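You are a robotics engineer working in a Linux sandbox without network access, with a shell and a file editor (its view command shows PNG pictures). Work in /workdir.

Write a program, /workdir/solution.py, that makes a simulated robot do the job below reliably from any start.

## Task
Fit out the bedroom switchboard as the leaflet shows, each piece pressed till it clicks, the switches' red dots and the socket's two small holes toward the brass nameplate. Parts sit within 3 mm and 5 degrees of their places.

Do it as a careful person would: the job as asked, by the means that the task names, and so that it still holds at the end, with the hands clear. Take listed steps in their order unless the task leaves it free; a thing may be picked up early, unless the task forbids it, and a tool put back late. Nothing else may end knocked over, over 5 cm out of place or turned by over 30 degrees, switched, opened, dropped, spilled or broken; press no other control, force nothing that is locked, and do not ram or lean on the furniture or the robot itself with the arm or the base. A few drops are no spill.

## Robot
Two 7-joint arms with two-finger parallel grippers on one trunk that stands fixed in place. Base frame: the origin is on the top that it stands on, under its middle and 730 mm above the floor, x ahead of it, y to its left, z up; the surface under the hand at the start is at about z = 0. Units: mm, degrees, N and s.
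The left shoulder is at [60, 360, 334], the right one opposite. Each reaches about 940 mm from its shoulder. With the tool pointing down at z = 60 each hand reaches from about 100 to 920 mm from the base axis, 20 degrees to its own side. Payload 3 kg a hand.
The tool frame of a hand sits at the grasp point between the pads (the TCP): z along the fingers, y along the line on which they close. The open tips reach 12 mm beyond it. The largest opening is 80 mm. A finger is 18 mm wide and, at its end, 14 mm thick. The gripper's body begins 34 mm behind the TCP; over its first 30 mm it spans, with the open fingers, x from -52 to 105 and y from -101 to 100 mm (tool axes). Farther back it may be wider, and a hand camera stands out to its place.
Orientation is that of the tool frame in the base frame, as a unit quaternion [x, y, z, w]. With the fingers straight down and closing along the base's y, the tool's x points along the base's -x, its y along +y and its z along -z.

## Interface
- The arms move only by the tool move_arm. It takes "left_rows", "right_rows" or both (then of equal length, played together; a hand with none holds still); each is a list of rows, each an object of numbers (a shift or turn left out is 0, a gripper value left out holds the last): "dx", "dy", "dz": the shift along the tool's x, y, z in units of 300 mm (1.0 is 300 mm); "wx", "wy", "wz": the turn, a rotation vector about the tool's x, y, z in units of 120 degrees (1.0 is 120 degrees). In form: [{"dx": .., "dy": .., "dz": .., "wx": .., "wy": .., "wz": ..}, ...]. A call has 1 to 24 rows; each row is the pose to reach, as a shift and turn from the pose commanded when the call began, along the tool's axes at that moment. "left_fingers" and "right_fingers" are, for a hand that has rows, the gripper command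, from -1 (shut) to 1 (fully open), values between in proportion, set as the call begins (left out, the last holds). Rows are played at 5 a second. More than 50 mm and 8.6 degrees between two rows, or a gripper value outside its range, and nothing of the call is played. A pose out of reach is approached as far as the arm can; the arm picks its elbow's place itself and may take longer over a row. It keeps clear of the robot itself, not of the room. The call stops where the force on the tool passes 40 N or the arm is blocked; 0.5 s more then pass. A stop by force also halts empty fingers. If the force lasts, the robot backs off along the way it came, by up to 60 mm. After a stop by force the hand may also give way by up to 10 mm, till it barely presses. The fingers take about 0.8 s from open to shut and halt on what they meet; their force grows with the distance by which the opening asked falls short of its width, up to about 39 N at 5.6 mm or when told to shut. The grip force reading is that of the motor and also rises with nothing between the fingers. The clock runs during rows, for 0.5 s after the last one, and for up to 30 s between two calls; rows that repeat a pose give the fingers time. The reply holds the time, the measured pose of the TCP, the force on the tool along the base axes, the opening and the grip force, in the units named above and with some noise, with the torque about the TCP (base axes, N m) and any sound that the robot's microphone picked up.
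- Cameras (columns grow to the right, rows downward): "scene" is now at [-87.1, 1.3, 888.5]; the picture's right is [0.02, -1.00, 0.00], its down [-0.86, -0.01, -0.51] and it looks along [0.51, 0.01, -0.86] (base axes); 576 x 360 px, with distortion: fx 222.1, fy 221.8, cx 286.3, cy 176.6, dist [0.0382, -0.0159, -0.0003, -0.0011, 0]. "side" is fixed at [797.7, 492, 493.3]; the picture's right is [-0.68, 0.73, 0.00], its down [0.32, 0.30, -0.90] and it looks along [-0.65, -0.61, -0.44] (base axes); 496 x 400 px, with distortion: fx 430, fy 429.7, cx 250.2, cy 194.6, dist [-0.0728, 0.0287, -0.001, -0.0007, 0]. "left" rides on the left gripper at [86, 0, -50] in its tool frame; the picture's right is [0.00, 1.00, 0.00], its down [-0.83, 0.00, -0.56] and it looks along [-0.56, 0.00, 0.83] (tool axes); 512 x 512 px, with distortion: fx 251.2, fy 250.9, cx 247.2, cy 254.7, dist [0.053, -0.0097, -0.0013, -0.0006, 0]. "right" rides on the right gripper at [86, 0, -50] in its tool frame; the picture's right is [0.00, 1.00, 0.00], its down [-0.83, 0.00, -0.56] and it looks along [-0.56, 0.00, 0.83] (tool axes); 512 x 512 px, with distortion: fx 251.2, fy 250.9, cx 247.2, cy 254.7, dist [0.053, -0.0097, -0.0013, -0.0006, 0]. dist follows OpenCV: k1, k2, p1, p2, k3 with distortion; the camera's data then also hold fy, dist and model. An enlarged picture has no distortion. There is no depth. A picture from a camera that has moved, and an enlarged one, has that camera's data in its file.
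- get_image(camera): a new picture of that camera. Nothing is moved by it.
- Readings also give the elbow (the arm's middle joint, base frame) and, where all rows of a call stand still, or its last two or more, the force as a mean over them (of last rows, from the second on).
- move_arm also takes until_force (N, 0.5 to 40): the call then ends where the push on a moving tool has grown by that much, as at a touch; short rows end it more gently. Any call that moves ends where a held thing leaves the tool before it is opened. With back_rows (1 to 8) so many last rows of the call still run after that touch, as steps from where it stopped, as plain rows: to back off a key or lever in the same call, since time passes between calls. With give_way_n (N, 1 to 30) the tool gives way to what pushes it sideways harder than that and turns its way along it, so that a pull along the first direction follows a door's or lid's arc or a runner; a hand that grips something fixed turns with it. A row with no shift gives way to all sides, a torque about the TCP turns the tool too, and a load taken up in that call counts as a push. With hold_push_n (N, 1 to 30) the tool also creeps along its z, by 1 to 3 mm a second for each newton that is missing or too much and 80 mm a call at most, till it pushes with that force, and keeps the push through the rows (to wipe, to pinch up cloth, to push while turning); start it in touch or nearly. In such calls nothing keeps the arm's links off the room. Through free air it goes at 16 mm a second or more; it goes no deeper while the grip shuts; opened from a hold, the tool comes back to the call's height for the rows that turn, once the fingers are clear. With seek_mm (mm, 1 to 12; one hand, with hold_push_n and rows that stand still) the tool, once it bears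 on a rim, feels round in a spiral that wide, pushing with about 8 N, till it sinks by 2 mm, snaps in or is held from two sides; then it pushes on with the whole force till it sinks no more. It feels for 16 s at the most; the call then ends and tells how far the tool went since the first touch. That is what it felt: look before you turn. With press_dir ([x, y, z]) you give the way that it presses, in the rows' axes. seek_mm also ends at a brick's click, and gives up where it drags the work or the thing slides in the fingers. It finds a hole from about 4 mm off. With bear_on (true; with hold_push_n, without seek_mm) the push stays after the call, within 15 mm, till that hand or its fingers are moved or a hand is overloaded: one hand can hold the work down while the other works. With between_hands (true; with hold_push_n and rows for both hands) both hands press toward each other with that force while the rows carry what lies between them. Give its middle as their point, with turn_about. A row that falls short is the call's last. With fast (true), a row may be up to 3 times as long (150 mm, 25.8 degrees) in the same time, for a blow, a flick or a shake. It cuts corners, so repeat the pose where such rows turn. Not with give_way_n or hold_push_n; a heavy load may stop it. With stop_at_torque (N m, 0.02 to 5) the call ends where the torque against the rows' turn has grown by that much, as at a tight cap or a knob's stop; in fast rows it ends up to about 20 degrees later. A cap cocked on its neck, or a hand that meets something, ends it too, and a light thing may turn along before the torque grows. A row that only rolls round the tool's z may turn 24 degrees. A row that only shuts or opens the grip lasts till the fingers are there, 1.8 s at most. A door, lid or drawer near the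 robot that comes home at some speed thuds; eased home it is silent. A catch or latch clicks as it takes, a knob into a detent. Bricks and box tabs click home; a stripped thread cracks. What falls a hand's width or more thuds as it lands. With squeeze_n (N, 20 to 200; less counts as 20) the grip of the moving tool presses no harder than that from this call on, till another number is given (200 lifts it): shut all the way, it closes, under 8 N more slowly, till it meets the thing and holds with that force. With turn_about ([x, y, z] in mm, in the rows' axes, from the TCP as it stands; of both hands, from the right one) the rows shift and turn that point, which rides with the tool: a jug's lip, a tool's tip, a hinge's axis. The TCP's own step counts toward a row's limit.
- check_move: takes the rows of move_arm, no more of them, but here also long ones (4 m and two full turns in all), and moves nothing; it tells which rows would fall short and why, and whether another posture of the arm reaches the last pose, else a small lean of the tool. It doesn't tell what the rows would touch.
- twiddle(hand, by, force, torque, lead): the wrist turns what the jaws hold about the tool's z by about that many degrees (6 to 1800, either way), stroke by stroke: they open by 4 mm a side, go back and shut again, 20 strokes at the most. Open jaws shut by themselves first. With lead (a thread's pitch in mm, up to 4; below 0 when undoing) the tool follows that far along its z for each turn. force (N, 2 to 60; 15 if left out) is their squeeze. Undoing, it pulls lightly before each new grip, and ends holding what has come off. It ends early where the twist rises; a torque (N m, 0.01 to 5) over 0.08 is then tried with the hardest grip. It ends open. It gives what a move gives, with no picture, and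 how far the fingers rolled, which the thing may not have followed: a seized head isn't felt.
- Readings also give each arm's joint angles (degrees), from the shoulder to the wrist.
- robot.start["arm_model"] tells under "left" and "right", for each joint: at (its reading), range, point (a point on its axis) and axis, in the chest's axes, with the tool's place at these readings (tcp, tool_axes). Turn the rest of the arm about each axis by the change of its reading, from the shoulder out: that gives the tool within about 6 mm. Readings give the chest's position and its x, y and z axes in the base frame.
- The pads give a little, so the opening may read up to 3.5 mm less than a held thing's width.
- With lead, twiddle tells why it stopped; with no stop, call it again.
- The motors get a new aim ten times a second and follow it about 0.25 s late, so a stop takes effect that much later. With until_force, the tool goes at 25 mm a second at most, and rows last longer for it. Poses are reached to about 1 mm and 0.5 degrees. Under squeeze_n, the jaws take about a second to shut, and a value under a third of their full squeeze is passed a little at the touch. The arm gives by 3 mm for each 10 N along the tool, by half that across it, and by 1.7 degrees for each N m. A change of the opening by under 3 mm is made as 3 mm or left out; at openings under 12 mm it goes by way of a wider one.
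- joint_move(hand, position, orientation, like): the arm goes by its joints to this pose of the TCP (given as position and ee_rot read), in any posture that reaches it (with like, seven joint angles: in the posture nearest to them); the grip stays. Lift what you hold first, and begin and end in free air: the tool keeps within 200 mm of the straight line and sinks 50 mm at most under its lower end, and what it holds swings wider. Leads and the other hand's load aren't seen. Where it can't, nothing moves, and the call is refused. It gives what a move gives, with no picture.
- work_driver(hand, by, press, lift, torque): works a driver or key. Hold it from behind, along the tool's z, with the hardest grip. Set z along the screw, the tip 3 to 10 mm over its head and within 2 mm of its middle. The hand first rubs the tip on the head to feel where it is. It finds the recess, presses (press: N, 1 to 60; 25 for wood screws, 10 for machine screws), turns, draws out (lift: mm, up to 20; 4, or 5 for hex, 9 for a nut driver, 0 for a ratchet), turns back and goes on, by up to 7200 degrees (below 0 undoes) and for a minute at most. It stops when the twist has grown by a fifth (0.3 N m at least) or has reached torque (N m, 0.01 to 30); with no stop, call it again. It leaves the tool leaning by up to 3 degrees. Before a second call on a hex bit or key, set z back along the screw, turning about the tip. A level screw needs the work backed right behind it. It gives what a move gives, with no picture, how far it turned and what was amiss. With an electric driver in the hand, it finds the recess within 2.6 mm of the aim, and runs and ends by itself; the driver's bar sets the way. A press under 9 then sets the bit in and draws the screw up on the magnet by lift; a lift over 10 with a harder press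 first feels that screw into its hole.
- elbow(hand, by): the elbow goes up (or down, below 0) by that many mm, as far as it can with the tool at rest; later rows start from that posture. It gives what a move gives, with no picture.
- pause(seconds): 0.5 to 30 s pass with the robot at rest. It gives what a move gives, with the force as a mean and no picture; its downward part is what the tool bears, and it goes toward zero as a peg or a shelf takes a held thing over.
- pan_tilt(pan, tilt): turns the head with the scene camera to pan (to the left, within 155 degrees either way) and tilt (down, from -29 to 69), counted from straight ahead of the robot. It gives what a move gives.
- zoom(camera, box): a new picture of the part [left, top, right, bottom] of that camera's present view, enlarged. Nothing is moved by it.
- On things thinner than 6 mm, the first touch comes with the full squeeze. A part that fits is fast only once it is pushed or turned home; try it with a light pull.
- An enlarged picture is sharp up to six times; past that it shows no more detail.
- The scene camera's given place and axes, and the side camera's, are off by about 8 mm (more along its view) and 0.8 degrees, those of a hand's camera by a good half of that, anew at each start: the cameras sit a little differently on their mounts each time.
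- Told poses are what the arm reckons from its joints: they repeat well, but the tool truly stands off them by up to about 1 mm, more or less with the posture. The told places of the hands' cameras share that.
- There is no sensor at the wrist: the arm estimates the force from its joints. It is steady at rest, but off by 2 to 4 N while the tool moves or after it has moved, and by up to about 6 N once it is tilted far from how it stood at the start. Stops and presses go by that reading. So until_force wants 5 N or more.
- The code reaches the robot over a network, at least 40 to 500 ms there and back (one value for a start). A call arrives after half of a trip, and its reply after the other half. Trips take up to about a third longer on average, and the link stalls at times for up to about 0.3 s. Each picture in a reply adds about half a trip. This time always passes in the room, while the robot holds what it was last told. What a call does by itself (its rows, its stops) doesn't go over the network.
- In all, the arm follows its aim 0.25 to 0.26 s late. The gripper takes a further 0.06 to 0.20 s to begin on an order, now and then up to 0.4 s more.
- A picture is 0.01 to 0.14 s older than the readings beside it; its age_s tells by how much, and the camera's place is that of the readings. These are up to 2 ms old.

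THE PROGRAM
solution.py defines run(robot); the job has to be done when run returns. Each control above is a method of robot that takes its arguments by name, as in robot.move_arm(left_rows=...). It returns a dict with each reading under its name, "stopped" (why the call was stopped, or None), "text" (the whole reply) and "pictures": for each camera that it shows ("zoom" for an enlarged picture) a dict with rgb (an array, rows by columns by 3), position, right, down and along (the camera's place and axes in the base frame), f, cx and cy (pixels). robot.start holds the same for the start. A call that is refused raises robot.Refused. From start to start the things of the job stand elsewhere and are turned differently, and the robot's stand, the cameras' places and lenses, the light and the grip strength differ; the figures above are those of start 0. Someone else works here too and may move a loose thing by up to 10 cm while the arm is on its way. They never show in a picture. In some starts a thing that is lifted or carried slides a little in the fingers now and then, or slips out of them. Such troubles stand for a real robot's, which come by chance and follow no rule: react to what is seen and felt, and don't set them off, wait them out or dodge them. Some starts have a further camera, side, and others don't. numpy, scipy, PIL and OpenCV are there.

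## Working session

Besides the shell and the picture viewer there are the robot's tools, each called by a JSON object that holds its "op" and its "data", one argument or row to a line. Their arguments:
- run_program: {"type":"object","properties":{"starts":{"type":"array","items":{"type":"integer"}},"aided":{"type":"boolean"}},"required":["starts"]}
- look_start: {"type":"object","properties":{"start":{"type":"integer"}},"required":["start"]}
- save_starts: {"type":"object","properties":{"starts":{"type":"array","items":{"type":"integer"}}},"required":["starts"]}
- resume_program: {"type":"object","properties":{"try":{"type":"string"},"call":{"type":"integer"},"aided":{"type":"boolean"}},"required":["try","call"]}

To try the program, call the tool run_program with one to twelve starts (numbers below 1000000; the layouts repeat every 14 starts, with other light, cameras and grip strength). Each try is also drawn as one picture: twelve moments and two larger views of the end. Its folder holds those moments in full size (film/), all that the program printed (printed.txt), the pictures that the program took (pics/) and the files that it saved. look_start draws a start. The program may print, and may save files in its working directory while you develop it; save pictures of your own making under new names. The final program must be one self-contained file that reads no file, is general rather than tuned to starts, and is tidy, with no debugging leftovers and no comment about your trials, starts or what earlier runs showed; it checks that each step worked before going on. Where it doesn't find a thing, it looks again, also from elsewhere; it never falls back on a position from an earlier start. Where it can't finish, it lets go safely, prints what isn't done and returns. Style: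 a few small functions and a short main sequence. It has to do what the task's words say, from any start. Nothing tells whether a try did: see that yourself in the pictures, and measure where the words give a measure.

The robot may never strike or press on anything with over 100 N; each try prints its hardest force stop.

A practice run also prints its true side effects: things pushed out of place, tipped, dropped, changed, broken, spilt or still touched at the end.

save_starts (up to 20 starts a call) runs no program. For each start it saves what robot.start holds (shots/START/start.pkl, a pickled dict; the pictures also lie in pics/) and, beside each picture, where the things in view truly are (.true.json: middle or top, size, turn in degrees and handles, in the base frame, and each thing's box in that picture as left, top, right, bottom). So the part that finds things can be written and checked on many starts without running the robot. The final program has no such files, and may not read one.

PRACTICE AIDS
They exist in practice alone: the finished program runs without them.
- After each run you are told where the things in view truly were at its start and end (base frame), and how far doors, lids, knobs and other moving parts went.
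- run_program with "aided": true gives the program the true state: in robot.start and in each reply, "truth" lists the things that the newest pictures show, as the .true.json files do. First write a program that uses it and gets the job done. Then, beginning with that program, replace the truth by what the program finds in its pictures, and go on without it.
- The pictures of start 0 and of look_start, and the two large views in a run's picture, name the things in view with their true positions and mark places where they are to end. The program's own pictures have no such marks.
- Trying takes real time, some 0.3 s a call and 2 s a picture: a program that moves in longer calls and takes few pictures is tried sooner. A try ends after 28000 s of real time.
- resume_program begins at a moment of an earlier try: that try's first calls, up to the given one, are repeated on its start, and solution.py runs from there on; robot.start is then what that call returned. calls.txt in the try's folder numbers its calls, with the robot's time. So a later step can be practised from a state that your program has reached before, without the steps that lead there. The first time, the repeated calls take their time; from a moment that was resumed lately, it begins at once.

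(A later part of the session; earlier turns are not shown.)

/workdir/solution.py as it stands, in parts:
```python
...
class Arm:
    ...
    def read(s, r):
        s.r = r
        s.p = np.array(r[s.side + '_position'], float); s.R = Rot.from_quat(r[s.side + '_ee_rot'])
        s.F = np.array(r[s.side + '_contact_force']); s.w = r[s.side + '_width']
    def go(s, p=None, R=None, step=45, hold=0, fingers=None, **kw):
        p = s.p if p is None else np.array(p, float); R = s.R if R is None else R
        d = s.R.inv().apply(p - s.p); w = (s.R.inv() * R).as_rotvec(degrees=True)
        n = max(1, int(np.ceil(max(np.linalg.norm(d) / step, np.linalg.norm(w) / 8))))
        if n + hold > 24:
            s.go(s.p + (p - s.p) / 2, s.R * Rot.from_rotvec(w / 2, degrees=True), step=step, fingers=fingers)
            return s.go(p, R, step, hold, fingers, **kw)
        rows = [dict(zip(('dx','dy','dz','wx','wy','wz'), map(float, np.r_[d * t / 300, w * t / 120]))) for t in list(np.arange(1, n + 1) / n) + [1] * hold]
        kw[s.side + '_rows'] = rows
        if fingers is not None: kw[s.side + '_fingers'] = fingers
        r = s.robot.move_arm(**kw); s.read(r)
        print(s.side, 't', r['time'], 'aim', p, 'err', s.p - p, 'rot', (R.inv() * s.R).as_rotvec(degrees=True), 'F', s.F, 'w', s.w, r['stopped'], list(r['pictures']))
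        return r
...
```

View /workdir/pics/sheet.png

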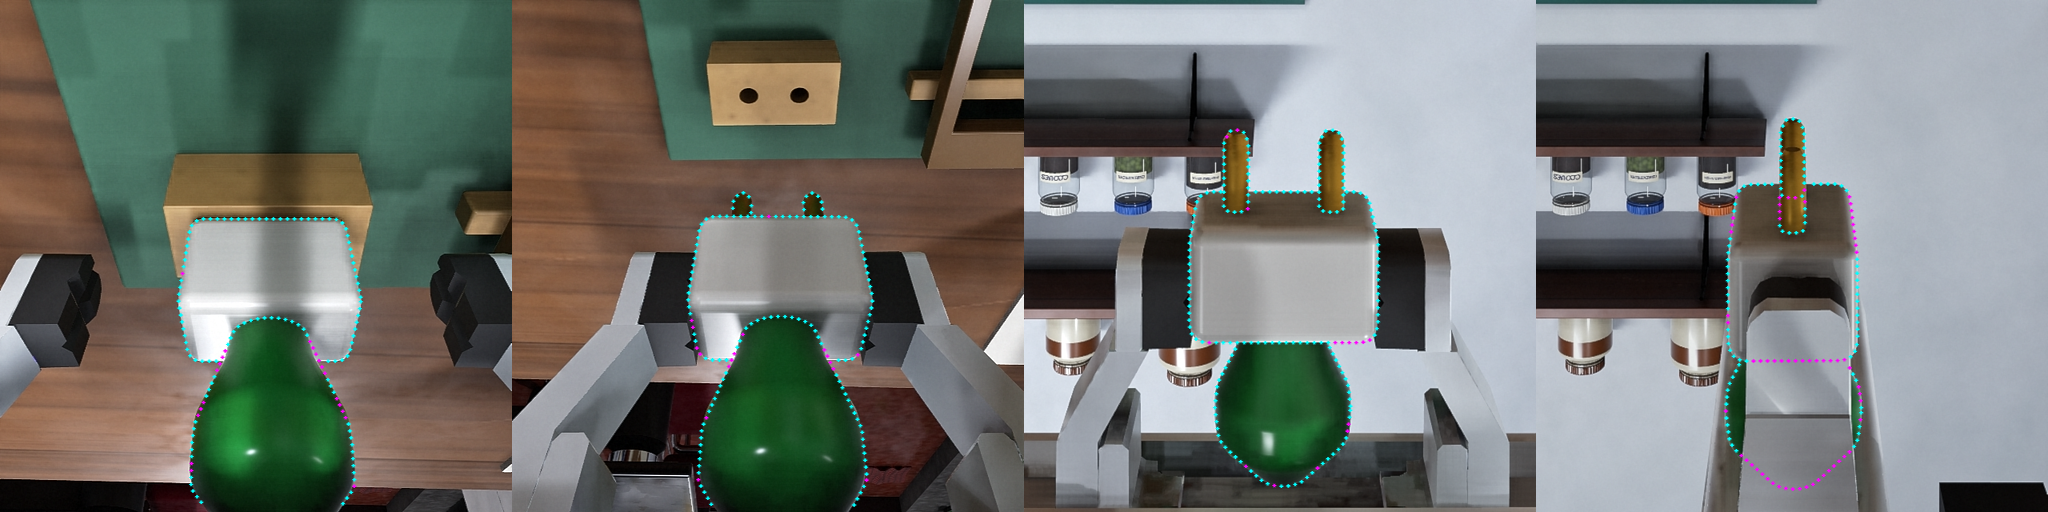

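```bash
cd /workdir; mkdir -p src; cat > src/a_geometry.py <<'EOF'
"""Fit out the bedroom switchboard as its leaflet shows.

Every thing is a set of convex shapes whose outline is fitted to the edges in the
hand cameras' pictures. A piece goes straight to its seat where one hand reaches
both, else by way of a free spot on the table. Lengths are in mm, angles in degrees.
"""
from dataclasses import dataclass, field
from itertools import product

import cv2
import numpy as np
from numpy.linalg import inv, norm
from scipy.optimize import least_squares
from scipy.spatial import ConvexHull
from scipy.spatial.transform import Rotation


class Setback(Exception):
    """A step did not work out; it may be tried again after a new look."""


# ---------------------------------------------------------------- poses (4 x 4)

def rigid(rotation, position):
    T = np.eye(4)
    T[:3, :3], T[:3, 3] = rotation.as_matrix(), position
    return T


def pose(x=0, y=0, z=0, yaw=0, pitch=0):
    return rigid(Rotation.from_euler("ZY", [yaw, pitch], degrees=True), (x, y, z))


def hand_pose(x, y, z, yaw, lean=0):
    """Fingers down; a lean points them toward the side that the camera is on."""
    return pose(x, y, z, yaw, 180 + lean)


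def twist(v):
    return rigid(Rotation.from_rotvec(v[3:6], degrees=True), v[:3])


def untwist(T):
    return np.r_[T[:3, 3], Rotation.from_matrix(T[:3, :3]).as_rotvec(degrees=True)]


def apply(T, points):
    return np.asarray(points, float) @ T[:3, :3].T + T[:3, 3]


def raised(T, dz):
    return pose(z=dz) @ T


def heading(T):
    return np.degrees(np.arctan2(-T[0, 1], T[1, 1]))


def near(A, B, mm, degrees):
    gap = untwist(inv(A) @ B)
    return norm(gap[:3]) <= mm and norm(gap[3:]) <= degrees


EOF
cat > src/b_models.py <<'EOF'
# ---------------------------------------------------------------- the things

WHITE, GREY, BLACK = (225, 225, 225), (120, 120, 138), (22, 23, 26)
RED, YELLOW, BRASS = (210, 32, 32), (222, 188, 45), (175, 135, 45)
CREAM, SHADE, COAL = (226, 223, 203), (108, 106, 94), (48, 48, 56)
BROWN, MAHOGANY, GREEN = (118, 80, 46), (66, 32, 30), (30, 135, 50)
MAT, WOOD = (68, 122, 98), (128, 85, 58)


@dataclass(eq=False)
class Shape:
    """A convex solid or a flat patch."""
    points: np.ndarray
    colour: tuple
    shade: int = 0          # +1: brighter than what lies round it, -1: darker
    weight: float = 1.0     # how far its outline is trusted
    mark: bool = False      # tells its thing from others, so it has to be seen

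    def __post_init__(self):
        flat = np.linalg.matrix_rank(self.points - self.points[0], 1e-3) < 3
        self.planes = None if flat else np.unique(ConvexHull(self.points).equations.round(4), axis=0)

    def moved(self, T):
        return Shape(apply(T, self.points), self.colour, self.shade, self.weight)


def block(width, depth, low, high, x=0, y=0, radius=0):
    corners = np.array(list(product((-1, 1), repeat=3)))[:, None]
    ball = np.array([d for d in product(range(3), repeat=3) if 1 in d], float)
    ball = radius * ball / norm(ball, axis=1)[:, None] if radius else np.zeros((1, 3))
    half = np.array([width, depth, high - low]) / 2 - radius
    return (corners * (half + ball)).reshape(-1, 3) + (x, y, (low + high) / 2)


def lathe(*rings, x=0, y=0):
    a = np.linspace(0, 2 * np.pi, 24, endpoint=False)
    return np.vstack([np.c_[x + r * np.cos(a), y + r * np.sin(a), 0 * a + z] for r, z in rings])


def module(width, colour, *features, radius=1):
    body = np.vstack([block(width - 3.6, 38.7, 3, 20), block(width - 5.6, 36.7, 0, 0)])
    flange = Shape(block(width, 45, 20, 32, radius=radius), colour, int(colour == WHITE), mark=True)
    return [Shape(body, BLACK, -1), flange, *features]


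def frame_bar(axis, side):
    """One of the cover frame's four bars, with the lead-in on its lower inner edge."""
    outer, inner = np.array([125, 30]), (104.2, 23.5)
    section = [(outer[axis], 0), (outer[axis], 9), (inner[axis], 9), (inner[axis], 3), (inner[axis] + 1, 0)]
    points = np.array([(side * a, end * outer[1 - axis], z) for a, z in section for end in (-1, 1)], float)
    return Shape(points[:, (axis, 1 - axis, 2)], BROWN)


ROCKER = np.vstack([block(17, 0, 32, 36.7, y=-17), block(17, 0, 32, 32.4, y=17)])
DOT = apply(pose(0, -11.3, 36.5, 90, 7), lathe((3.55, 0)))
SHAPES = {
    "socket": module(45.2, WHITE, *[Shape(lathe((r, 32), x=x, y=y), SHADE, -1, mark=True)
                                    for r, x, y in ((3, -9.5, -9), (3, 9.5, -9), (4, 0, 12.5))], radius=0),
    "regulator": module(45.2, GREY, Shape(lathe((2.95, 32), (2.95, 41), (2.1, 42)), BRASS, mark=True)),
    "indicator": module(22.3, WHITE, Shape(block(13.8, 25.8, 32, 34.8, radius=0.5), RED, -1, mark=True)),
    "bell": module(22.3, GREY, Shape(lathe((8, 32), (8, 34.6), (7, 35.5)), YELLOW, mark=True)),
    "switch": module(22.3, WHITE, Shape(ROCKER, WHITE, weight=0), Shape(DOT, RED, -1, mark=True)),
    "frame": [frame_bar(axis, side) for axis in (0, 1) for side in (-1, 1)],
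    "knob": [Shape(lathe((15, 0), (14.5, 17)), COAL, -1, mark=True)],
    "light": [*[Shape(lathe((1.5, 0), (2.45, 2), (2.45, 15), x=x), BRASS, weight=0.3) for x in (-9.5, 9.5)],
              Shape(block(36.2, 24.2, 15, 37, radius=3.1), WHITE, 1, mark=True),
              Shape(lathe((7.5, 37), (13.3, 52), (13, 59.5), (5, 67)), GREEN, weight=0.5, mark=True)],
}

# The leaflet's steps: what goes where on the board (x along it, -y toward the nameplate).
STEPS = [("socket", pose(-34.5, 0, 32)), ("regulator", pose(80.5, 0, 32)),
         ("indicator", pose(-92, 0, 32)), ("bell", pose(23, 0, 32)),
         ("switch", pose(-69, 0, 32)), ("switch", pose(0, 0, 32)), ("switch", pose(46, 0, 32)),
         ("frame", pose(0, 0, 52)), ("knob", pose(80.5, 0, 64.5)), ("light", pose(-34.5, -9, 49))]


def board_shapes(done):
    """The switchboard with its first few pieces in place."""
    shapes = [Shape(block(290, 110, 0, 18), MAHOGANY, weight=0),
              Shape(block(70, 14, 18.8, 18.8, y=-42.5), YELLOW, 1),
              Shape(block(250, 60, 18, 52), CREAM, 1)]
    for kind, seat in STEPS[done:7]:
        width = np.ptp(SHAPES[kind][0].points[:, 0]) + 1
        shapes.append(Shape(block(width, 39.7, 52, 52, x=seat[0, 3]), SHADE, -1))
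    return shapes + [shape.moved(seat) for kind, seat in STEPS[:done] for shape in SHAPES[kind]]


def cloud(shapes, T=np.eye(4)):
    return apply(T, np.vstack([shape.points for shape in shapes]))


EOF
cat > src/c_vision.py <<'EOF'
# ---------------------------------------------------------------- seeing

def camera_pose(picture):
    axes = np.c_[picture["right"], picture["down"], picture["along"]]
    return rigid(Rotation.from_matrix(axes), picture["position"])


def tone(rgb):
    return np.sqrt(np.float32(rgb) / 255)


class View:
    """An undistorted picture, its camera, and the solids in the way (base frame)."""

    def __init__(self, picture, mount, blockers):
        self.image = cv2.GaussianBlur(tone(picture["rgb"]), (0, 0), 1.0)
        self.f, self.centre = picture["f"], np.array([picture["cx"], picture["cy"]])
        self.told = camera_pose(picture)
        self.camera = self.told @ mount
        self.blockers = blockers

    def pixels(self, points, camera=None):
        seen = apply(inv(self.camera if camera is None else camera), points)
        return self.f * seen[..., :2] / np.maximum(seen[..., 2:], 5) + self.centre

    def sample(self, pixels):
        return cv2.remap(self.image, np.float32(pixels), None, cv2.INTER_LINEAR, borderMode=cv2.BORDER_REPLICATE)

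    def inside(self, pixels):
        return ((pixels > 6) & (pixels < np.array(self.image.shape[1::-1]) - 7)).all(-1)


def hidden(points, eye, planes):
    """Which of the points lie behind the convex solid, seen from the eye?"""
    ends = points + (eye - points) / norm(eye - points, axis=1)[:, None]
    a = planes[:, :3] @ eye + planes[:, 3] - 0.25
    b = ends @ planes[:, :3].T + planes[:, 3] - 0.25
    t = a / np.where(a == b, 1e-9, a - b)
    return np.where(a >= b, t, 0).max(1).clip(0) < np.where(a < b, t, 1).min(1).clip(max=1)


def rim(view, shape, T):
    """Evenly spaced points (thing's frame) on a shape's outline, with their outward normals."""
    corners = view.pixels(apply(T, shape.points))
    depth = apply(inv(view.camera) @ T, shape.points)[:, 2].clip(5)
    a = cv2.convexHull(np.float32(corners), returnPoints=False)[:, 0]
    b = np.roll(a, -1)
    side = corners[b] - corners[a]
    length = norm(side, axis=1) + 1e-9
    run = np.r_[0, np.cumsum(length)]
    count = int(np.clip(run[-1] / 7, 16, 1500))
    along = (np.arange(count) + 0.5) * run[-1] / count
    k = np.searchsorted(run, along) - 1
    t = (along - run[k]) / length[k]
    t = (t * depth[a[k]] / (t * depth[a[k]] + (1 - t) * depth[b[k]]))[:, None]
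    return shape.points[a[k]] * (1 - t) + shape.points[b[k]] * t, side[k, ::-1] * (1, -1) / length[k, None]


def outline(view, shapes, T):
    """The visible outline: points (thing's frame), normals in the picture, and whose they are."""
    rims = [(*rim(view, shape, T), k) for k, shape in enumerate(shapes) if shape.weight]
    points, normals = (np.vstack([r[i] for r in rims]) for i in (0, 1))
    owner = np.concatenate([np.full(len(r[0]), r[2]) for r in rims])
    eye = view.camera[:3, 3]
    seen = view.inside(view.pixels(apply(T, points)))
    for k, shape in enumerate(shapes):
        if shape.planes is not None:
            test = seen & (owner != k)
            seen[test] = ~hidden(points[test], apply(inv(T), eye), shape.planes)
    for shape in view.blockers:
        if shape.planes is not None:
            seen[seen] = ~hidden(apply(T, points[seen]), eye, shape.planes)
    return points[seen], normals[seen], owner[seen]


@dataclass
class Match:
    """Points of an outline and the picture's edges next to them."""
    points: np.ndarray
    normals: np.ndarray
    owner: np.ndarray
    edges: np.ndarray
    weight: np.ndarray
    scale: float            # pixels per mm

    def gaps(self, view, T, camera=None):
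        return ((view.pixels(apply(T, self.points), camera) - self.edges) * self.normals).sum(1) / self.scale


def match(view, shapes, T, reach):
    """Find the best edge within `reach` mm across each point of the outline."""
    points, normals, owner = outline(view, shapes, T)
    if len(points) < 12:
        raise Setback("too little of the thing is in view")
    pixels = view.pixels(apply(T, points))
    scale = view.f / np.median(apply(inv(view.camera) @ T, points)[:, 2])
    span = max(3, int(reach * scale))
    steps = np.arange(-span - 2, span + 3)
    lines = pixels[:, None] + steps[:, None] * normals[:, None]
    profile = sum(view.sample(lines + k * normals[:, None, ::-1] * (1, -1)) for k in (-2, 0, 2)) / 3
    slope = profile[:, 2:] - profile[:, :-2]
    strength = norm(slope, axis=2)
    strength[np.array([s.shade for s in shapes])[owner, None] * slope.sum(2) > 0] *= 0.2
    before, at, after = strength[:, :-2], strength[:, 1:-1], strength[:, 2:]
    merit = (at >= np.maximum(np.maximum(before, after), 0.02)) * at / (at + 0.06)
    best = np.arange(len(points)), (merit * np.exp(-(steps[2:-2] / span) ** 2)).argmax(1)
    shift = (before - after)[best] / (2 * (before - 2 * at + after)[best] - 1e-9)
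    edges = pixels + (steps[2:-2][best[1]] + shift.clip(-0.5, 0.5))[:, None] * normals
    weight = merit[best] * np.array([s.weight for s in shapes])[owner]
    return Match(points, normals, owner, edges, weight, scale)


def adjust(views, shapes, place, slack, reach, start=None):
    """Fit numbers x, of expected sizes `slack`, so that the outline meets the edges.

    place(x, view) gives the thing's pose and the camera's for that view."""
    x = np.zeros(len(slack)) if start is None else start / slack

    def misfit(x):
        gaps = [m.weight * m.gaps(v, *place(x * slack, v)) for v, m in zip(views, matches)]
        return np.concatenate(gaps + [0.25 * x])

    for mm in np.geomspace(reach, 0.7, 6):
        matches = []
        for view in views:
            T, view.camera = place(x * slack, view)
            matches.append(match(view, shapes, T, mm))
        x = least_squares(misfit, x, loss="cauchy", f_scale=mm / 4, max_nfev=6).x
    return x * slack


def support(view, shapes, T):
    """From 0 to 1: how well the picture bears out the thing, each of its marks included."""
    m = match(view, shapes, T, 1.5)
    good = (m.weight > 0) & (abs(m.gaps(view, T)) < max(0.5, 1.2 / m.scale))
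    inner = view.sample((m.edges - max(2, m.scale) * m.normals)[None])[0]
    scores = [good.mean()]
    for k, shape in enumerate(shapes):
        own = m.owner == k
        if shape.mark and own.sum() >= 8:
            seen, paint = np.median(inner[own], axis=0), tone(shape.colour)
            tint = norm(seen / norm(seen) - paint / norm(paint))
            scores.append(min(good[own].mean() + 0.15, 1.5 - tint / 0.2))
    return min(scores)


def fit(view, shapes, guess, slack, reach=4, axes=None, starts=((0,) * 6,)):
    """The best supported pose near the guess, and its support.

    The slack counts along and about `axes` (a pose; by default upright, at the guess)."""
    axes = pose(*guess[:3, 3]) if axes is None else axes
    best = guess, 0.0

    def place(x, view):
        return axes @ twist(x) @ inv(axes) @ guess, view.camera

    for start in starts:
        try:
            T = place(adjust([view], shapes, place, np.array(slack, float), reach, np.array(start, float)), view)[0]
            best = max(best, (T, support(view, shapes, T)), key=lambda found: found[1])
        except Setback:
            continue
        if best[1] > 0.85:
            break
    return best


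# The table is searched in a plan of 1 mm cells, rows along y and columns along x.
PLAN_CORNER, PLAN_SIZE = np.array([-60, -680]), (800, 1360)


def plan_cells(points):
    return np.round(np.asarray(points)[..., :2] - PLAN_CORNER).astype(np.int32)


def plan_view(view, z):
    """The picture laid onto the level z, and which cells it shows."""
    x, y = np.meshgrid(*(np.arange(n) + c for n, c in zip(PLAN_SIZE, PLAN_CORNER)))
    pixels = view.pixels(np.dstack([x, y, np.full(x.shape, z)]))
    shown = np.full(view.image.shape[:2], 1, np.uint8)
    for shape in view.blockers:
        cv2.fillConvexPoly(shown, cv2.convexHull(np.int32(view.pixels(shape.points))), 0)
    return view.sample(pixels), cv2.remap(shown, np.float32(pixels), None, cv2.INTER_NEAREST) > 0


def template(shapes, T, ground):
    """The thing drawn from above, on a rim of ground, and the mask of what is drawn."""
    half = int(norm(cloud(shapes, T)[:, :2], axis=1).max()) + 8
    paint, mask = np.full((2 * half + 1,) * 2 + (3,), ground, np.uint8), np.zeros((2 * half + 1,) * 2, np.uint8)
    for shape in sorted(shapes, key=lambda s: apply(T, s.points)[:, 2].max()):
        hull = cv2.convexHull(np.int32(8 * (apply(T, shape.points)[:, :2] + half)))
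        cv2.fillConvexPoly(paint, hull, shape.colour, cv2.LINE_AA, 3)
        cv2.fillConvexPoly(mask, hull, 1, cv2.LINE_8, 3)
    return cv2.GaussianBlur(tone(paint), (0, 0), 1.2), np.float32(cv2.dilate(mask, np.ones((13, 13), np.uint8)))


EOF
cat > src/d_arm.py <<'EOF'
# ---------------------------------------------------------------- the arms

TRAVEL = 135        # height of the grasp point on its way across the table


def finger_shapes(opening):
    tips = [block(18, 14, -11, 12, y=side * (opening / 2 + 7.5)) for side in (-1, 1)]
    roots = [np.vstack([block(19, 11, -11, -11, y=side * (opening / 2 + 9)),
                        block(22, 22, -45, -45, y=side * (opening / 2 + 20))]) for side in (-1, 1)]
    return [Shape(points, BLACK) for points in tips + roots]


class Arm:
    def __init__(self, robot, side):
        self.robot, self.side, self.sign = robot, side, 1 if side == "left" else -1
        start = robot.start
        self.shoulder = np.add(start["chest position"], start["arm_model"][side]["point"][0])
        self.read(start)
        self.aim = self.at                                  # the pose last commanded
        self.lens = start["pictures"][side]
        self.eye = inv(self.at) @ camera_pose(self.lens)    # the camera in the tool's frame
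        self.mount = np.eye(4)                              # how the camera truly sits, from that
        self.parked = False

    def read(self, reply):
        self.at = rigid(Rotation.from_quat(reply[self.side + "_ee_rot"]), reply[self.side + "_position"])
        self.opening = reply[self.side + "_width"]
        self.force = np.array(reply[self.side + "_contact_force"])

    def play(self, poses, **options):
        """Pass through these poses; the reply of the last call comes back."""
        for k in range(0, len(poses), 24):
            steps = [untwist(inv(self.aim) @ T) / np.repeat([300, 120], 3) for T in poses[k:k + 24]]
            rows = [dict(zip(("dx", "dy", "dz", "wx", "wy", "wz"), step.tolist())) for step in steps]
            reply = self.robot.move_arm(**{self.side + "_rows": rows}, **options)
            self.read(reply)
            self.aim = self.at if reply["stopped"] else poses[k:k + 24][-1]
            if reply["stopped"]:
                break
        return reply

    def swing(self, T):
        """The hand's heading from its arm's direction, within what the wrist can turn."""
        out = T[:2, 3] - self.shoulder[:2]
        bearing = np.degrees(np.arctan2(out[1], out[0]))
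        low = -226 if self.sign > 0 else -134
        return (heading(T) - bearing - low) % 360 + low, bearing

    def wrist(self, T):
        """The wrist's centre, from the shoulder."""
        flange = T[:3, 3] - 207 * T[:3, 2] - self.shoulder
        out = flange * (1, 1, 0)
        out -= (out @ T[:3, 2]) * T[:3, 2]
        return flange - 88 * out / norm(out)

    def path(self, A, B, step=40):
        """Poses from A to B that keep the wrist off the shoulder and within its turn."""
        turn = sum(self.swing(B)) - sum(self.swing(A))
        rest = untwist(inv(A) @ pose(yaw=-turn) @ B)[3:]
        poses = []
        for t in np.linspace(0, 1, 200):
            T = pose(yaw=t * turn) @ A @ twist(np.r_[0, 0, 0, t * rest])
            T[:3, 3] = (1 - t) * A[:3, 3] + t * B[:3, 3]
            wrist = self.wrist(T)[:2]
            T[:2, 3] += wrist / norm(wrist) * max(0, 225 - norm(wrist)) * min(1, 8 * t, 8 - 8 * t)
            poses.append(T)
        gaps = [untwist(inv(P) @ Q) for P, Q in zip(poses, poses[1:])]
        run = np.cumsum([0] + [max(norm(g[:3]) / step, norm(g[3:]) / 7) for g in gaps])
        marks = np.linspace(0, run[-1], int(run[-1]) + 2)[1:-1]
        return [poses[k] for k in np.searchsorted(run, marks)] + [B]

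    def move(self, T, step=40, **options):
        return self.play(self.path(self.aim, T, step) + [T], **options)

    def travel(self, T):
        """Up, across and down to T."""
        self.parked = False
        up, over = (raised(P, max(0, TRAVEL - P[2, 3])) for P in (self.aim, T))
        legs = [self.path(A, B) for A, B in ((self.aim, up), (up, over), (over, T)) if not near(A, B, 0.1, 0.1)]
        self.play(sum(legs, []) + [T])
        if not near(self.at, T, 5, 3):
            raise Setback(f"the {self.side} hand did not get where it was sent")

    def park(self):
        if not self.parked:
            self.travel(hand_pose(self.shoulder[0] + 200, self.shoulder[1] + self.sign * 330, 260, self.sign * 30))
            self.parked = True

    def grip(self, opening):
        self.play([self.aim] * 6, **{self.side + "_fingers": float(np.clip(opening / 40 - 1, -1, 1))})

    def look(self, points=None, margin=8):
        """A picture enlarged on these points (base frame), or all that the camera sees."""
        size = np.array(self.lens["rgb"].shape[1::-1])
        low, high = np.zeros(2), size
        if points is not None:
            seen = apply(inv(self.at @ self.eye @ self.mount), points)
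            pixels = self.lens["f"] * seen[:, :2] / seen[:, 2:].clip(20) + (self.lens["cx"], self.lens["cy"])
            pad = margin * self.lens["f"] / max(np.median(seen[:, 2]), 20)
            low, high = (pixels.min(0) - pad).clip(0, size), (pixels.max(0) + pad).clip(0, size)
        side = min(max(*(high - low), 86), *size)
        corner = ((low + high - side) / 2).clip(0, size - side)
        reply = self.robot.zoom(camera=self.side, box=np.r_[corner, corner + side].tolist())
        return View(reply["pictures"]["zoom"], self.mount, [s.moved(self.at) for s in finger_shapes(self.opening)])


EOF
cat > dev/rec.py <<'EOF'


# ---- recorder (development only)
import pickle as _pk
np.set_printoptions(precision=2, suppress=True, linewidth=200)
LOG = []
_view_init, _look = View.__init__, Arm.look
def _init(self, picture, mount, blockers):
    _view_init(self, picture, mount, blockers); self.picture = picture
View.__init__ = _init
def _rec_look(self, *a, **k):
    v = _look(self, *a, **k); v.n = len(LOG)
    LOG.append(dict(picture=v.picture, mount=self.mount, at=self.at, opening=self.opening, side=self.side, fits=[], truth=TRUTH[0]))
    return v
Arm.look = _rec_look
TRUTH = [None]
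class Spy:
    def __init__(s, r): s.r, s.start, s.Refused, s.n = r, r.start, r.Refused, 0
    def __getattr__(s, name):
        def call(**k):
            out = getattr(s.r, name)(**k); s.n += 1
            if 'truth' in out: TRUTH[0] = out['truth']
            if out.get('stopped') or 'heard' in out: print('   call', s.n, 't', out.get('time'), 'stopped:', (out.get('stopped') or '')[:90], '| heard:', out.get('heard'))
            return out
        return call
_run = run
def run(robot):
    try: _run(Spy(robot))
    finally: _pk.dump(LOG, open('log.pkl', 'wb'))
EOF
cat > dev/collect.py <<'EOF'
def run(robot):
    arms = [Arm(robot, 'left'), Arm(robot, 'right')]
    B = [t for t in robot.start['truth'] if t['name'] == 'empty switchboard'][0]
    B = pose(*B['centre'][:2], 0, B['yaw'])
    for a in arms:
        a.move(raised(a.aim, 50)); a.park()
    for a in arms:
        for y in (a.sign * 290, -30):
            a.travel(hand_pose(350, y, 250, 0, 34)); a.look()
            print(a.side, untwist(inv(a.aim) @ a.at))
            for t in TRUTH[0]:
                if abs(t['centre'][1] - y) < 230 and 'board ' not in t['name'] and t['name'] not in ('cover board', 'module board'):
                    w, d, h = t['size']; a.look(apply(pose(*t['centre'], t['yaw']), block(w, d, -h / 2, h / 2)), 14); LOG[-1]['thing'] = t
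        for yaw in (90, 180):
            T = hand_pose(B[0, 3] + 50, B[1, 3] - a.sign * 20, 150, -a.sign * yaw); a.travel(T); a.look(cloud(board_shapes(0), B)); LOG[-1]['cal'] = 1
            print(a.side, untwist(inv(a.aim) @ a.at))
        a.park()
EOF
cat src/[a-d]_*.py dev/collect.py dev/rec.py > solution.py; python3 -c "import solution"
```

```text
(no output)
```

{"op": "run_program", "data": {
  "starts": [1,4,6,11],
  "aided": true
}}

```text
start 1: the program ran to its end; ended at 52 s after 38 calls; force stops 0; side effects: none; picture: runs/008_start1/film.png
truly, at the start (base frame, mm): empty switchboard middle [209.0, 20.0, 26.0], turned -103.0 degrees; indicator module middle [373.0, 359.0, 26.0], turned -85.0 degrees; bell module middle [207.0, 304.0, 26.0], turned -85.0 degrees; socket module middle [287.0, 362.0, 24.0], turned -85.0 degrees; regulator module middle [296.0, 262.0, 29.0], turned -85.0 degrees; switch module middle [201.0, 374.0, 27.0], turned -85.0 degrees; switch module middle [213.0, 235.0, 27.0], turned 95.0 degrees; switch module middle [380.0, 279.0, 27.0], turned -85.0 degrees; cover frame middle [317.0, -238.0, 21.0], turned 11.0 degrees; fan knob middle [277.0, -343.0, 17.0], turned -79.0 degrees; night light middle [419.0, -315.0, 45.0], turned -79.0 degrees; switchboard leaflet middle [596.0, 38.0, 133.0], turned -91.0 degrees; cover board middle [326.0, -283.0, 13.0], turned -79.0 degrees; module board middle [292.0, 312.0, 4.0], turned -85.0 degrees
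truly, at the end (base frame, mm): empty switchboard middle [209.0, 20.0, 26.0], turned -103.0 degrees; indicator module middle [373.0, 359.0, 26.0], turned -85.0 degrees; bell module middle [207.0, 304.0, 26.0], turned -85.0 degrees; socket module middle [287.0, 362.0, 24.0], turned -85.0 degrees; regulator module middle [296.0, 262.0, 29.0], turned -85.0 degrees; switch module middle [201.0, 374.0, 27.0], turned -85.0 degrees; switch module middle [213.0, 235.0, 27.0], turned 95.0 degrees; switch module middle [380.0, 279.0, 27.0], turned -85.0 degrees; cover frame middle [317.0, -238.0, 21.0], turned 11.0 degrees; fan knob middle [277.0, -343.0, 17.0], turned -79.0 degrees; night light middle [419.0, -315.0, 45.0], turned -79.0 degrees
left [ 0.11 -0.5   0.56 -0.22 -0.03 -0.07]
left [ 0.11  0.1   0.19 -0.22 -0.03 -0.07]
left [-0.3   0.5   0.2  -0.41 -0.08  0.16]
left [ 0.2   0.5   0.4  -0.11 -0.23 -0.11]
right [-0.    0.6   0.72  0.14 -0.17 -0.08]
right [ 0.36  0.8   0.    0.11 -0.17  0.03]
right [-0.3  -0.3   0.4   0.24 -0.08 -0.  ]
right [ 0.4  -0.7   0.1   0.23  0.    0.11]

start 4: the program ran to its end; ended at 58 s after 41 calls; force stops 0; side effects: none; picture: runs/008_start4/film.png
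truly, at the start (base frame, mm): empty switchboard middle [202.0, -70.0, 26.0], turned -91.0 degrees; indicator module middle [381.0, 284.0, 26.0], turned -90.0 degrees; bell module middle [211.0, 245.0, 26.0], turned -90.0 degrees; socket module middle [296.0, 294.0, 24.0], turned -90.0 degrees; regulator module middle [296.0, 194.0, 29.0], turned -90.0 degrees; switch module middle [211.0, 315.0, 27.0], turned -90.0 degrees; switch module middle [211.0, 175.0, 27.0], turned 90.0 degrees; switch module middle [381.0, 204.0, 27.0], turned -90.0 degrees; cover frame middle [318.0, -340.0, 21.0], turned -2.0 degrees; fan knob middle [255.0, -433.0, 17.0], turned -92.0 degrees; night light middle [400.0, -438.0, 45.0], turned -92.0 degrees; switchboard leaflet middle [590.0, -52.0, 133.0], turned -91.0 degrees; cover board middle [317.0, -385.0, 13.0], turned -92.0 degrees; module board middle [296.0, 244.0, 4.0], turned -90.0 degrees
truly, at the end (base frame, mm): empty switchboard middle [202.0, -70.0, 26.0], turned -91.0 degrees; indicator module middle [381.0, 284.0, 26.0], turned -90.0 degrees; bell module middle [211.0, 245.0, 26.0], turned -90.0 degrees; socket module middle [296.0, 294.0, 24.0], turned -90.0 degrees; regulator module middle [296.0, 194.0, 29.0], turned -90.0 degrees; switch module middle [211.0, 315.0, 27.0], turned -90.0 degrees; switch module middle [211.0, 175.0, 27.0], turned 90.0 degrees; switch module middle [381.0, 204.0, 27.0], turned -90.0 degrees; cover frame middle [318.0, -340.0, 21.0], turned -2.0 degrees; fan knob middle [255.0, -433.0, 17.0], turned -92.0 degrees; night light middle [400.0, -438.0, 45.0], turned -92.0 degrees; cover board middle [317.0, -385.0, 13.0], turned -92.0 degrees
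left [-0.08 -0.7   0.3   0.   -0.03  0.  ]
left [ 0.19 -0.1   0.25  0.   -0.03  0.  ]
left [ 0.6   0.1   0.   -0.08 -0.08  0.16]
left [-0.1  -0.6  -0.2   0.    0.11  0.23]
right [ 0.16  0.3   0.47  0.11 -0.03  0.03]
right [ 0.25  0.4   0.17  0.08 -0.03  0.14]
right [-0.2   0.2   0.3   0.24  0.08 -0.  ]
right [-0.2  -0.3   0.2  -0.23  0.23  0.11]

start 6: the program ran to its end; ended at 61 s after 45 calls; force stops 0; side effects: none; picture: runs/008_start6/film.png
truly, at the start (base frame, mm): empty switchboard middle [217.0, -129.0, 26.0], turned -80.0 degrees; indicator module middle [365.0, 240.0, 26.0], turned -81.0 degrees; bell module middle [204.0, 174.0, 26.0], turned -81.0 degrees; socket module middle [280.0, 236.0, 24.0], turned -81.0 degrees; regulator module middle [295.0, 138.0, 29.0], turned -81.0 degrees; switch module middle [193.0, 243.0, 27.0], turned -81.0 degrees; switch module middle [215.0, 105.0, 27.0], turned 99.0 degrees; switch module middle [378.0, 161.0, 27.0], turned -81.0 degrees; cover frame middle [299.0, -395.0, 21.0], turned 8.0 degrees; fan knob middle [253.0, -498.0, 17.0], turned -82.0 degrees; night light middle [396.0, -477.0, 45.0], turned -82.0 degrees; cover board middle [305.0, -440.0, 13.0], turned -82.0 degrees; switchboard leaflet middle [585.0, -205.0, 133.0], turned -87.0 degrees
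truly, at the end (base frame, mm): empty switchboard middle [217.0, -129.0, 26.0], turned -80.0 degrees; indicator module middle [365.0, 240.0, 26.0], turned -81.0 degrees; bell module middle [204.0, 174.0, 26.0], turned -81.0 degrees; socket module middle [280.0, 236.0, 24.0], turned -81.0 degrees; regulator module middle [295.0, 138.0, 29.0], turned -81.0 degrees; switch module middle [193.0, 243.0, 27.0], turned -81.0 degrees; switch module middle [215.0, 105.0, 27.0], turned 99.0 degrees; switch module middle [378.0, 161.0, 27.0], turned -81.0 degrees; cover frame middle [299.0, -395.0, 21.0], turned 8.0 degrees; fan knob middle [253.0, -498.0, 17.0], turned -82.0 degrees; night light middle [396.0, -477.0, 45.0], turned -82.0 degrees; cover board middle [305.0, -440.0, 13.0], turned -82.0 degrees
left [-0.67 -0.3   0.27 -0.07 -0.28  0.22]
left [-0.11 -0.1   0.17 -0.07 -0.28  0.22]
left [ 0.3   0.1   0.5  -0.16  0.    0.16]
left [ 0.1  -0.3   0.4   0.11  0.    0.11]
right [-0.2   0.5   0.47 -0.08 -0.03 -0.14]
right [ 0.41  0.3   0.28 -0.22 -0.06 -0.07]
right [ 0.3  -0.2   0.3  -0.    0.   -0.16]
right [ 0.1  -0.6   0.    0.    0.11 -0.11]

start 11: the program ran to its end; ended at 56 s after 43 calls; force stops 0; side effects: none; picture: runs/008_start11/film.png
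truly, at the start (base frame, mm): empty switchboard middle [208.0, -68.0, 26.0], turned -92.0 degrees; indicator module middle [373.0, 265.0, 26.0], turned -94.0 degrees; bell module middle [200.0, 238.0, 26.0], turned -94.0 degrees; socket module middle [289.0, 281.0, 24.0], turned -94.0 degrees; regulator module middle [281.0, 182.0, 29.0], turned -94.0 degrees; switch module middle [206.0, 308.0, 27.0], turned -94.0 degrees; switch module middle [195.0, 168.0, 27.0], turned 86.0 degrees; switch module middle [367.0, 185.0, 27.0], turned -94.0 degrees; cover frame middle [299.0, -332.0, 21.0], turned 9.0 degrees; fan knob middle [255.0, -435.0, 17.0], turned -81.0 degrees; night light middle [398.0, -412.0, 45.0], turned -81.0 degrees; switchboard leaflet middle [594.0, -75.0, 133.0], turned -91.0 degrees; cover board middle [306.0, -376.0, 13.0], turned -81.0 degrees; module board middle [285.0, 231.0, 4.0], turned -94.0 degrees
truly, at the end (base frame, mm): empty switchboard middle [208.0, -68.0, 26.0], turned -92.0 degrees; indicator module middle [373.0, 265.0, 26.0], turned -94.0 degrees; bell module middle [200.0, 238.0, 26.0], turned -94.0 degrees; socket module middle [289.0, 281.0, 24.0], turned -94.0 degrees; regulator module middle [281.0, 182.0, 29.0], turned -94.0 degrees; switch module middle [206.0, 308.0, 27.0], turned -94.0 degrees; switch module middle [195.0, 168.0, 27.0], turned 86.0 degrees; switch module middle [367.0, 185.0, 27.0], turned -94.0 degrees; cover frame middle [299.0, -332.0, 21.0], turned 9.0 degrees; fan knob middle [255.0, -435.0, 17.0], turned -81.0 degrees; night light middle [398.0, -412.0, 45.0], turned -81.0 degrees; cover board middle [306.0, -376.0, 13.0], turned -81.0 degrees
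left [ 0.33  0.1   0.58  0.03  0.19 -0.11]
left [ 0.67 -0.5   0.09  0.18  0.19 -0.19]
left [-0.1  -0.5  -0.5   0.16 -0.16 -0.16]
left [-0.3   0.4  -0.5   0.11  0.   -0.11]
right [0.53 0.3  0.11 0.11 0.08 0.03]
right [ 0.86  0.2   0.34  0.11 -0.03  0.03]
right [ 0.4   0.    0.1   0.08  0.08 -0.16]
right [-0.1   0.3   0.2   0.    0.23 -0.11]
```

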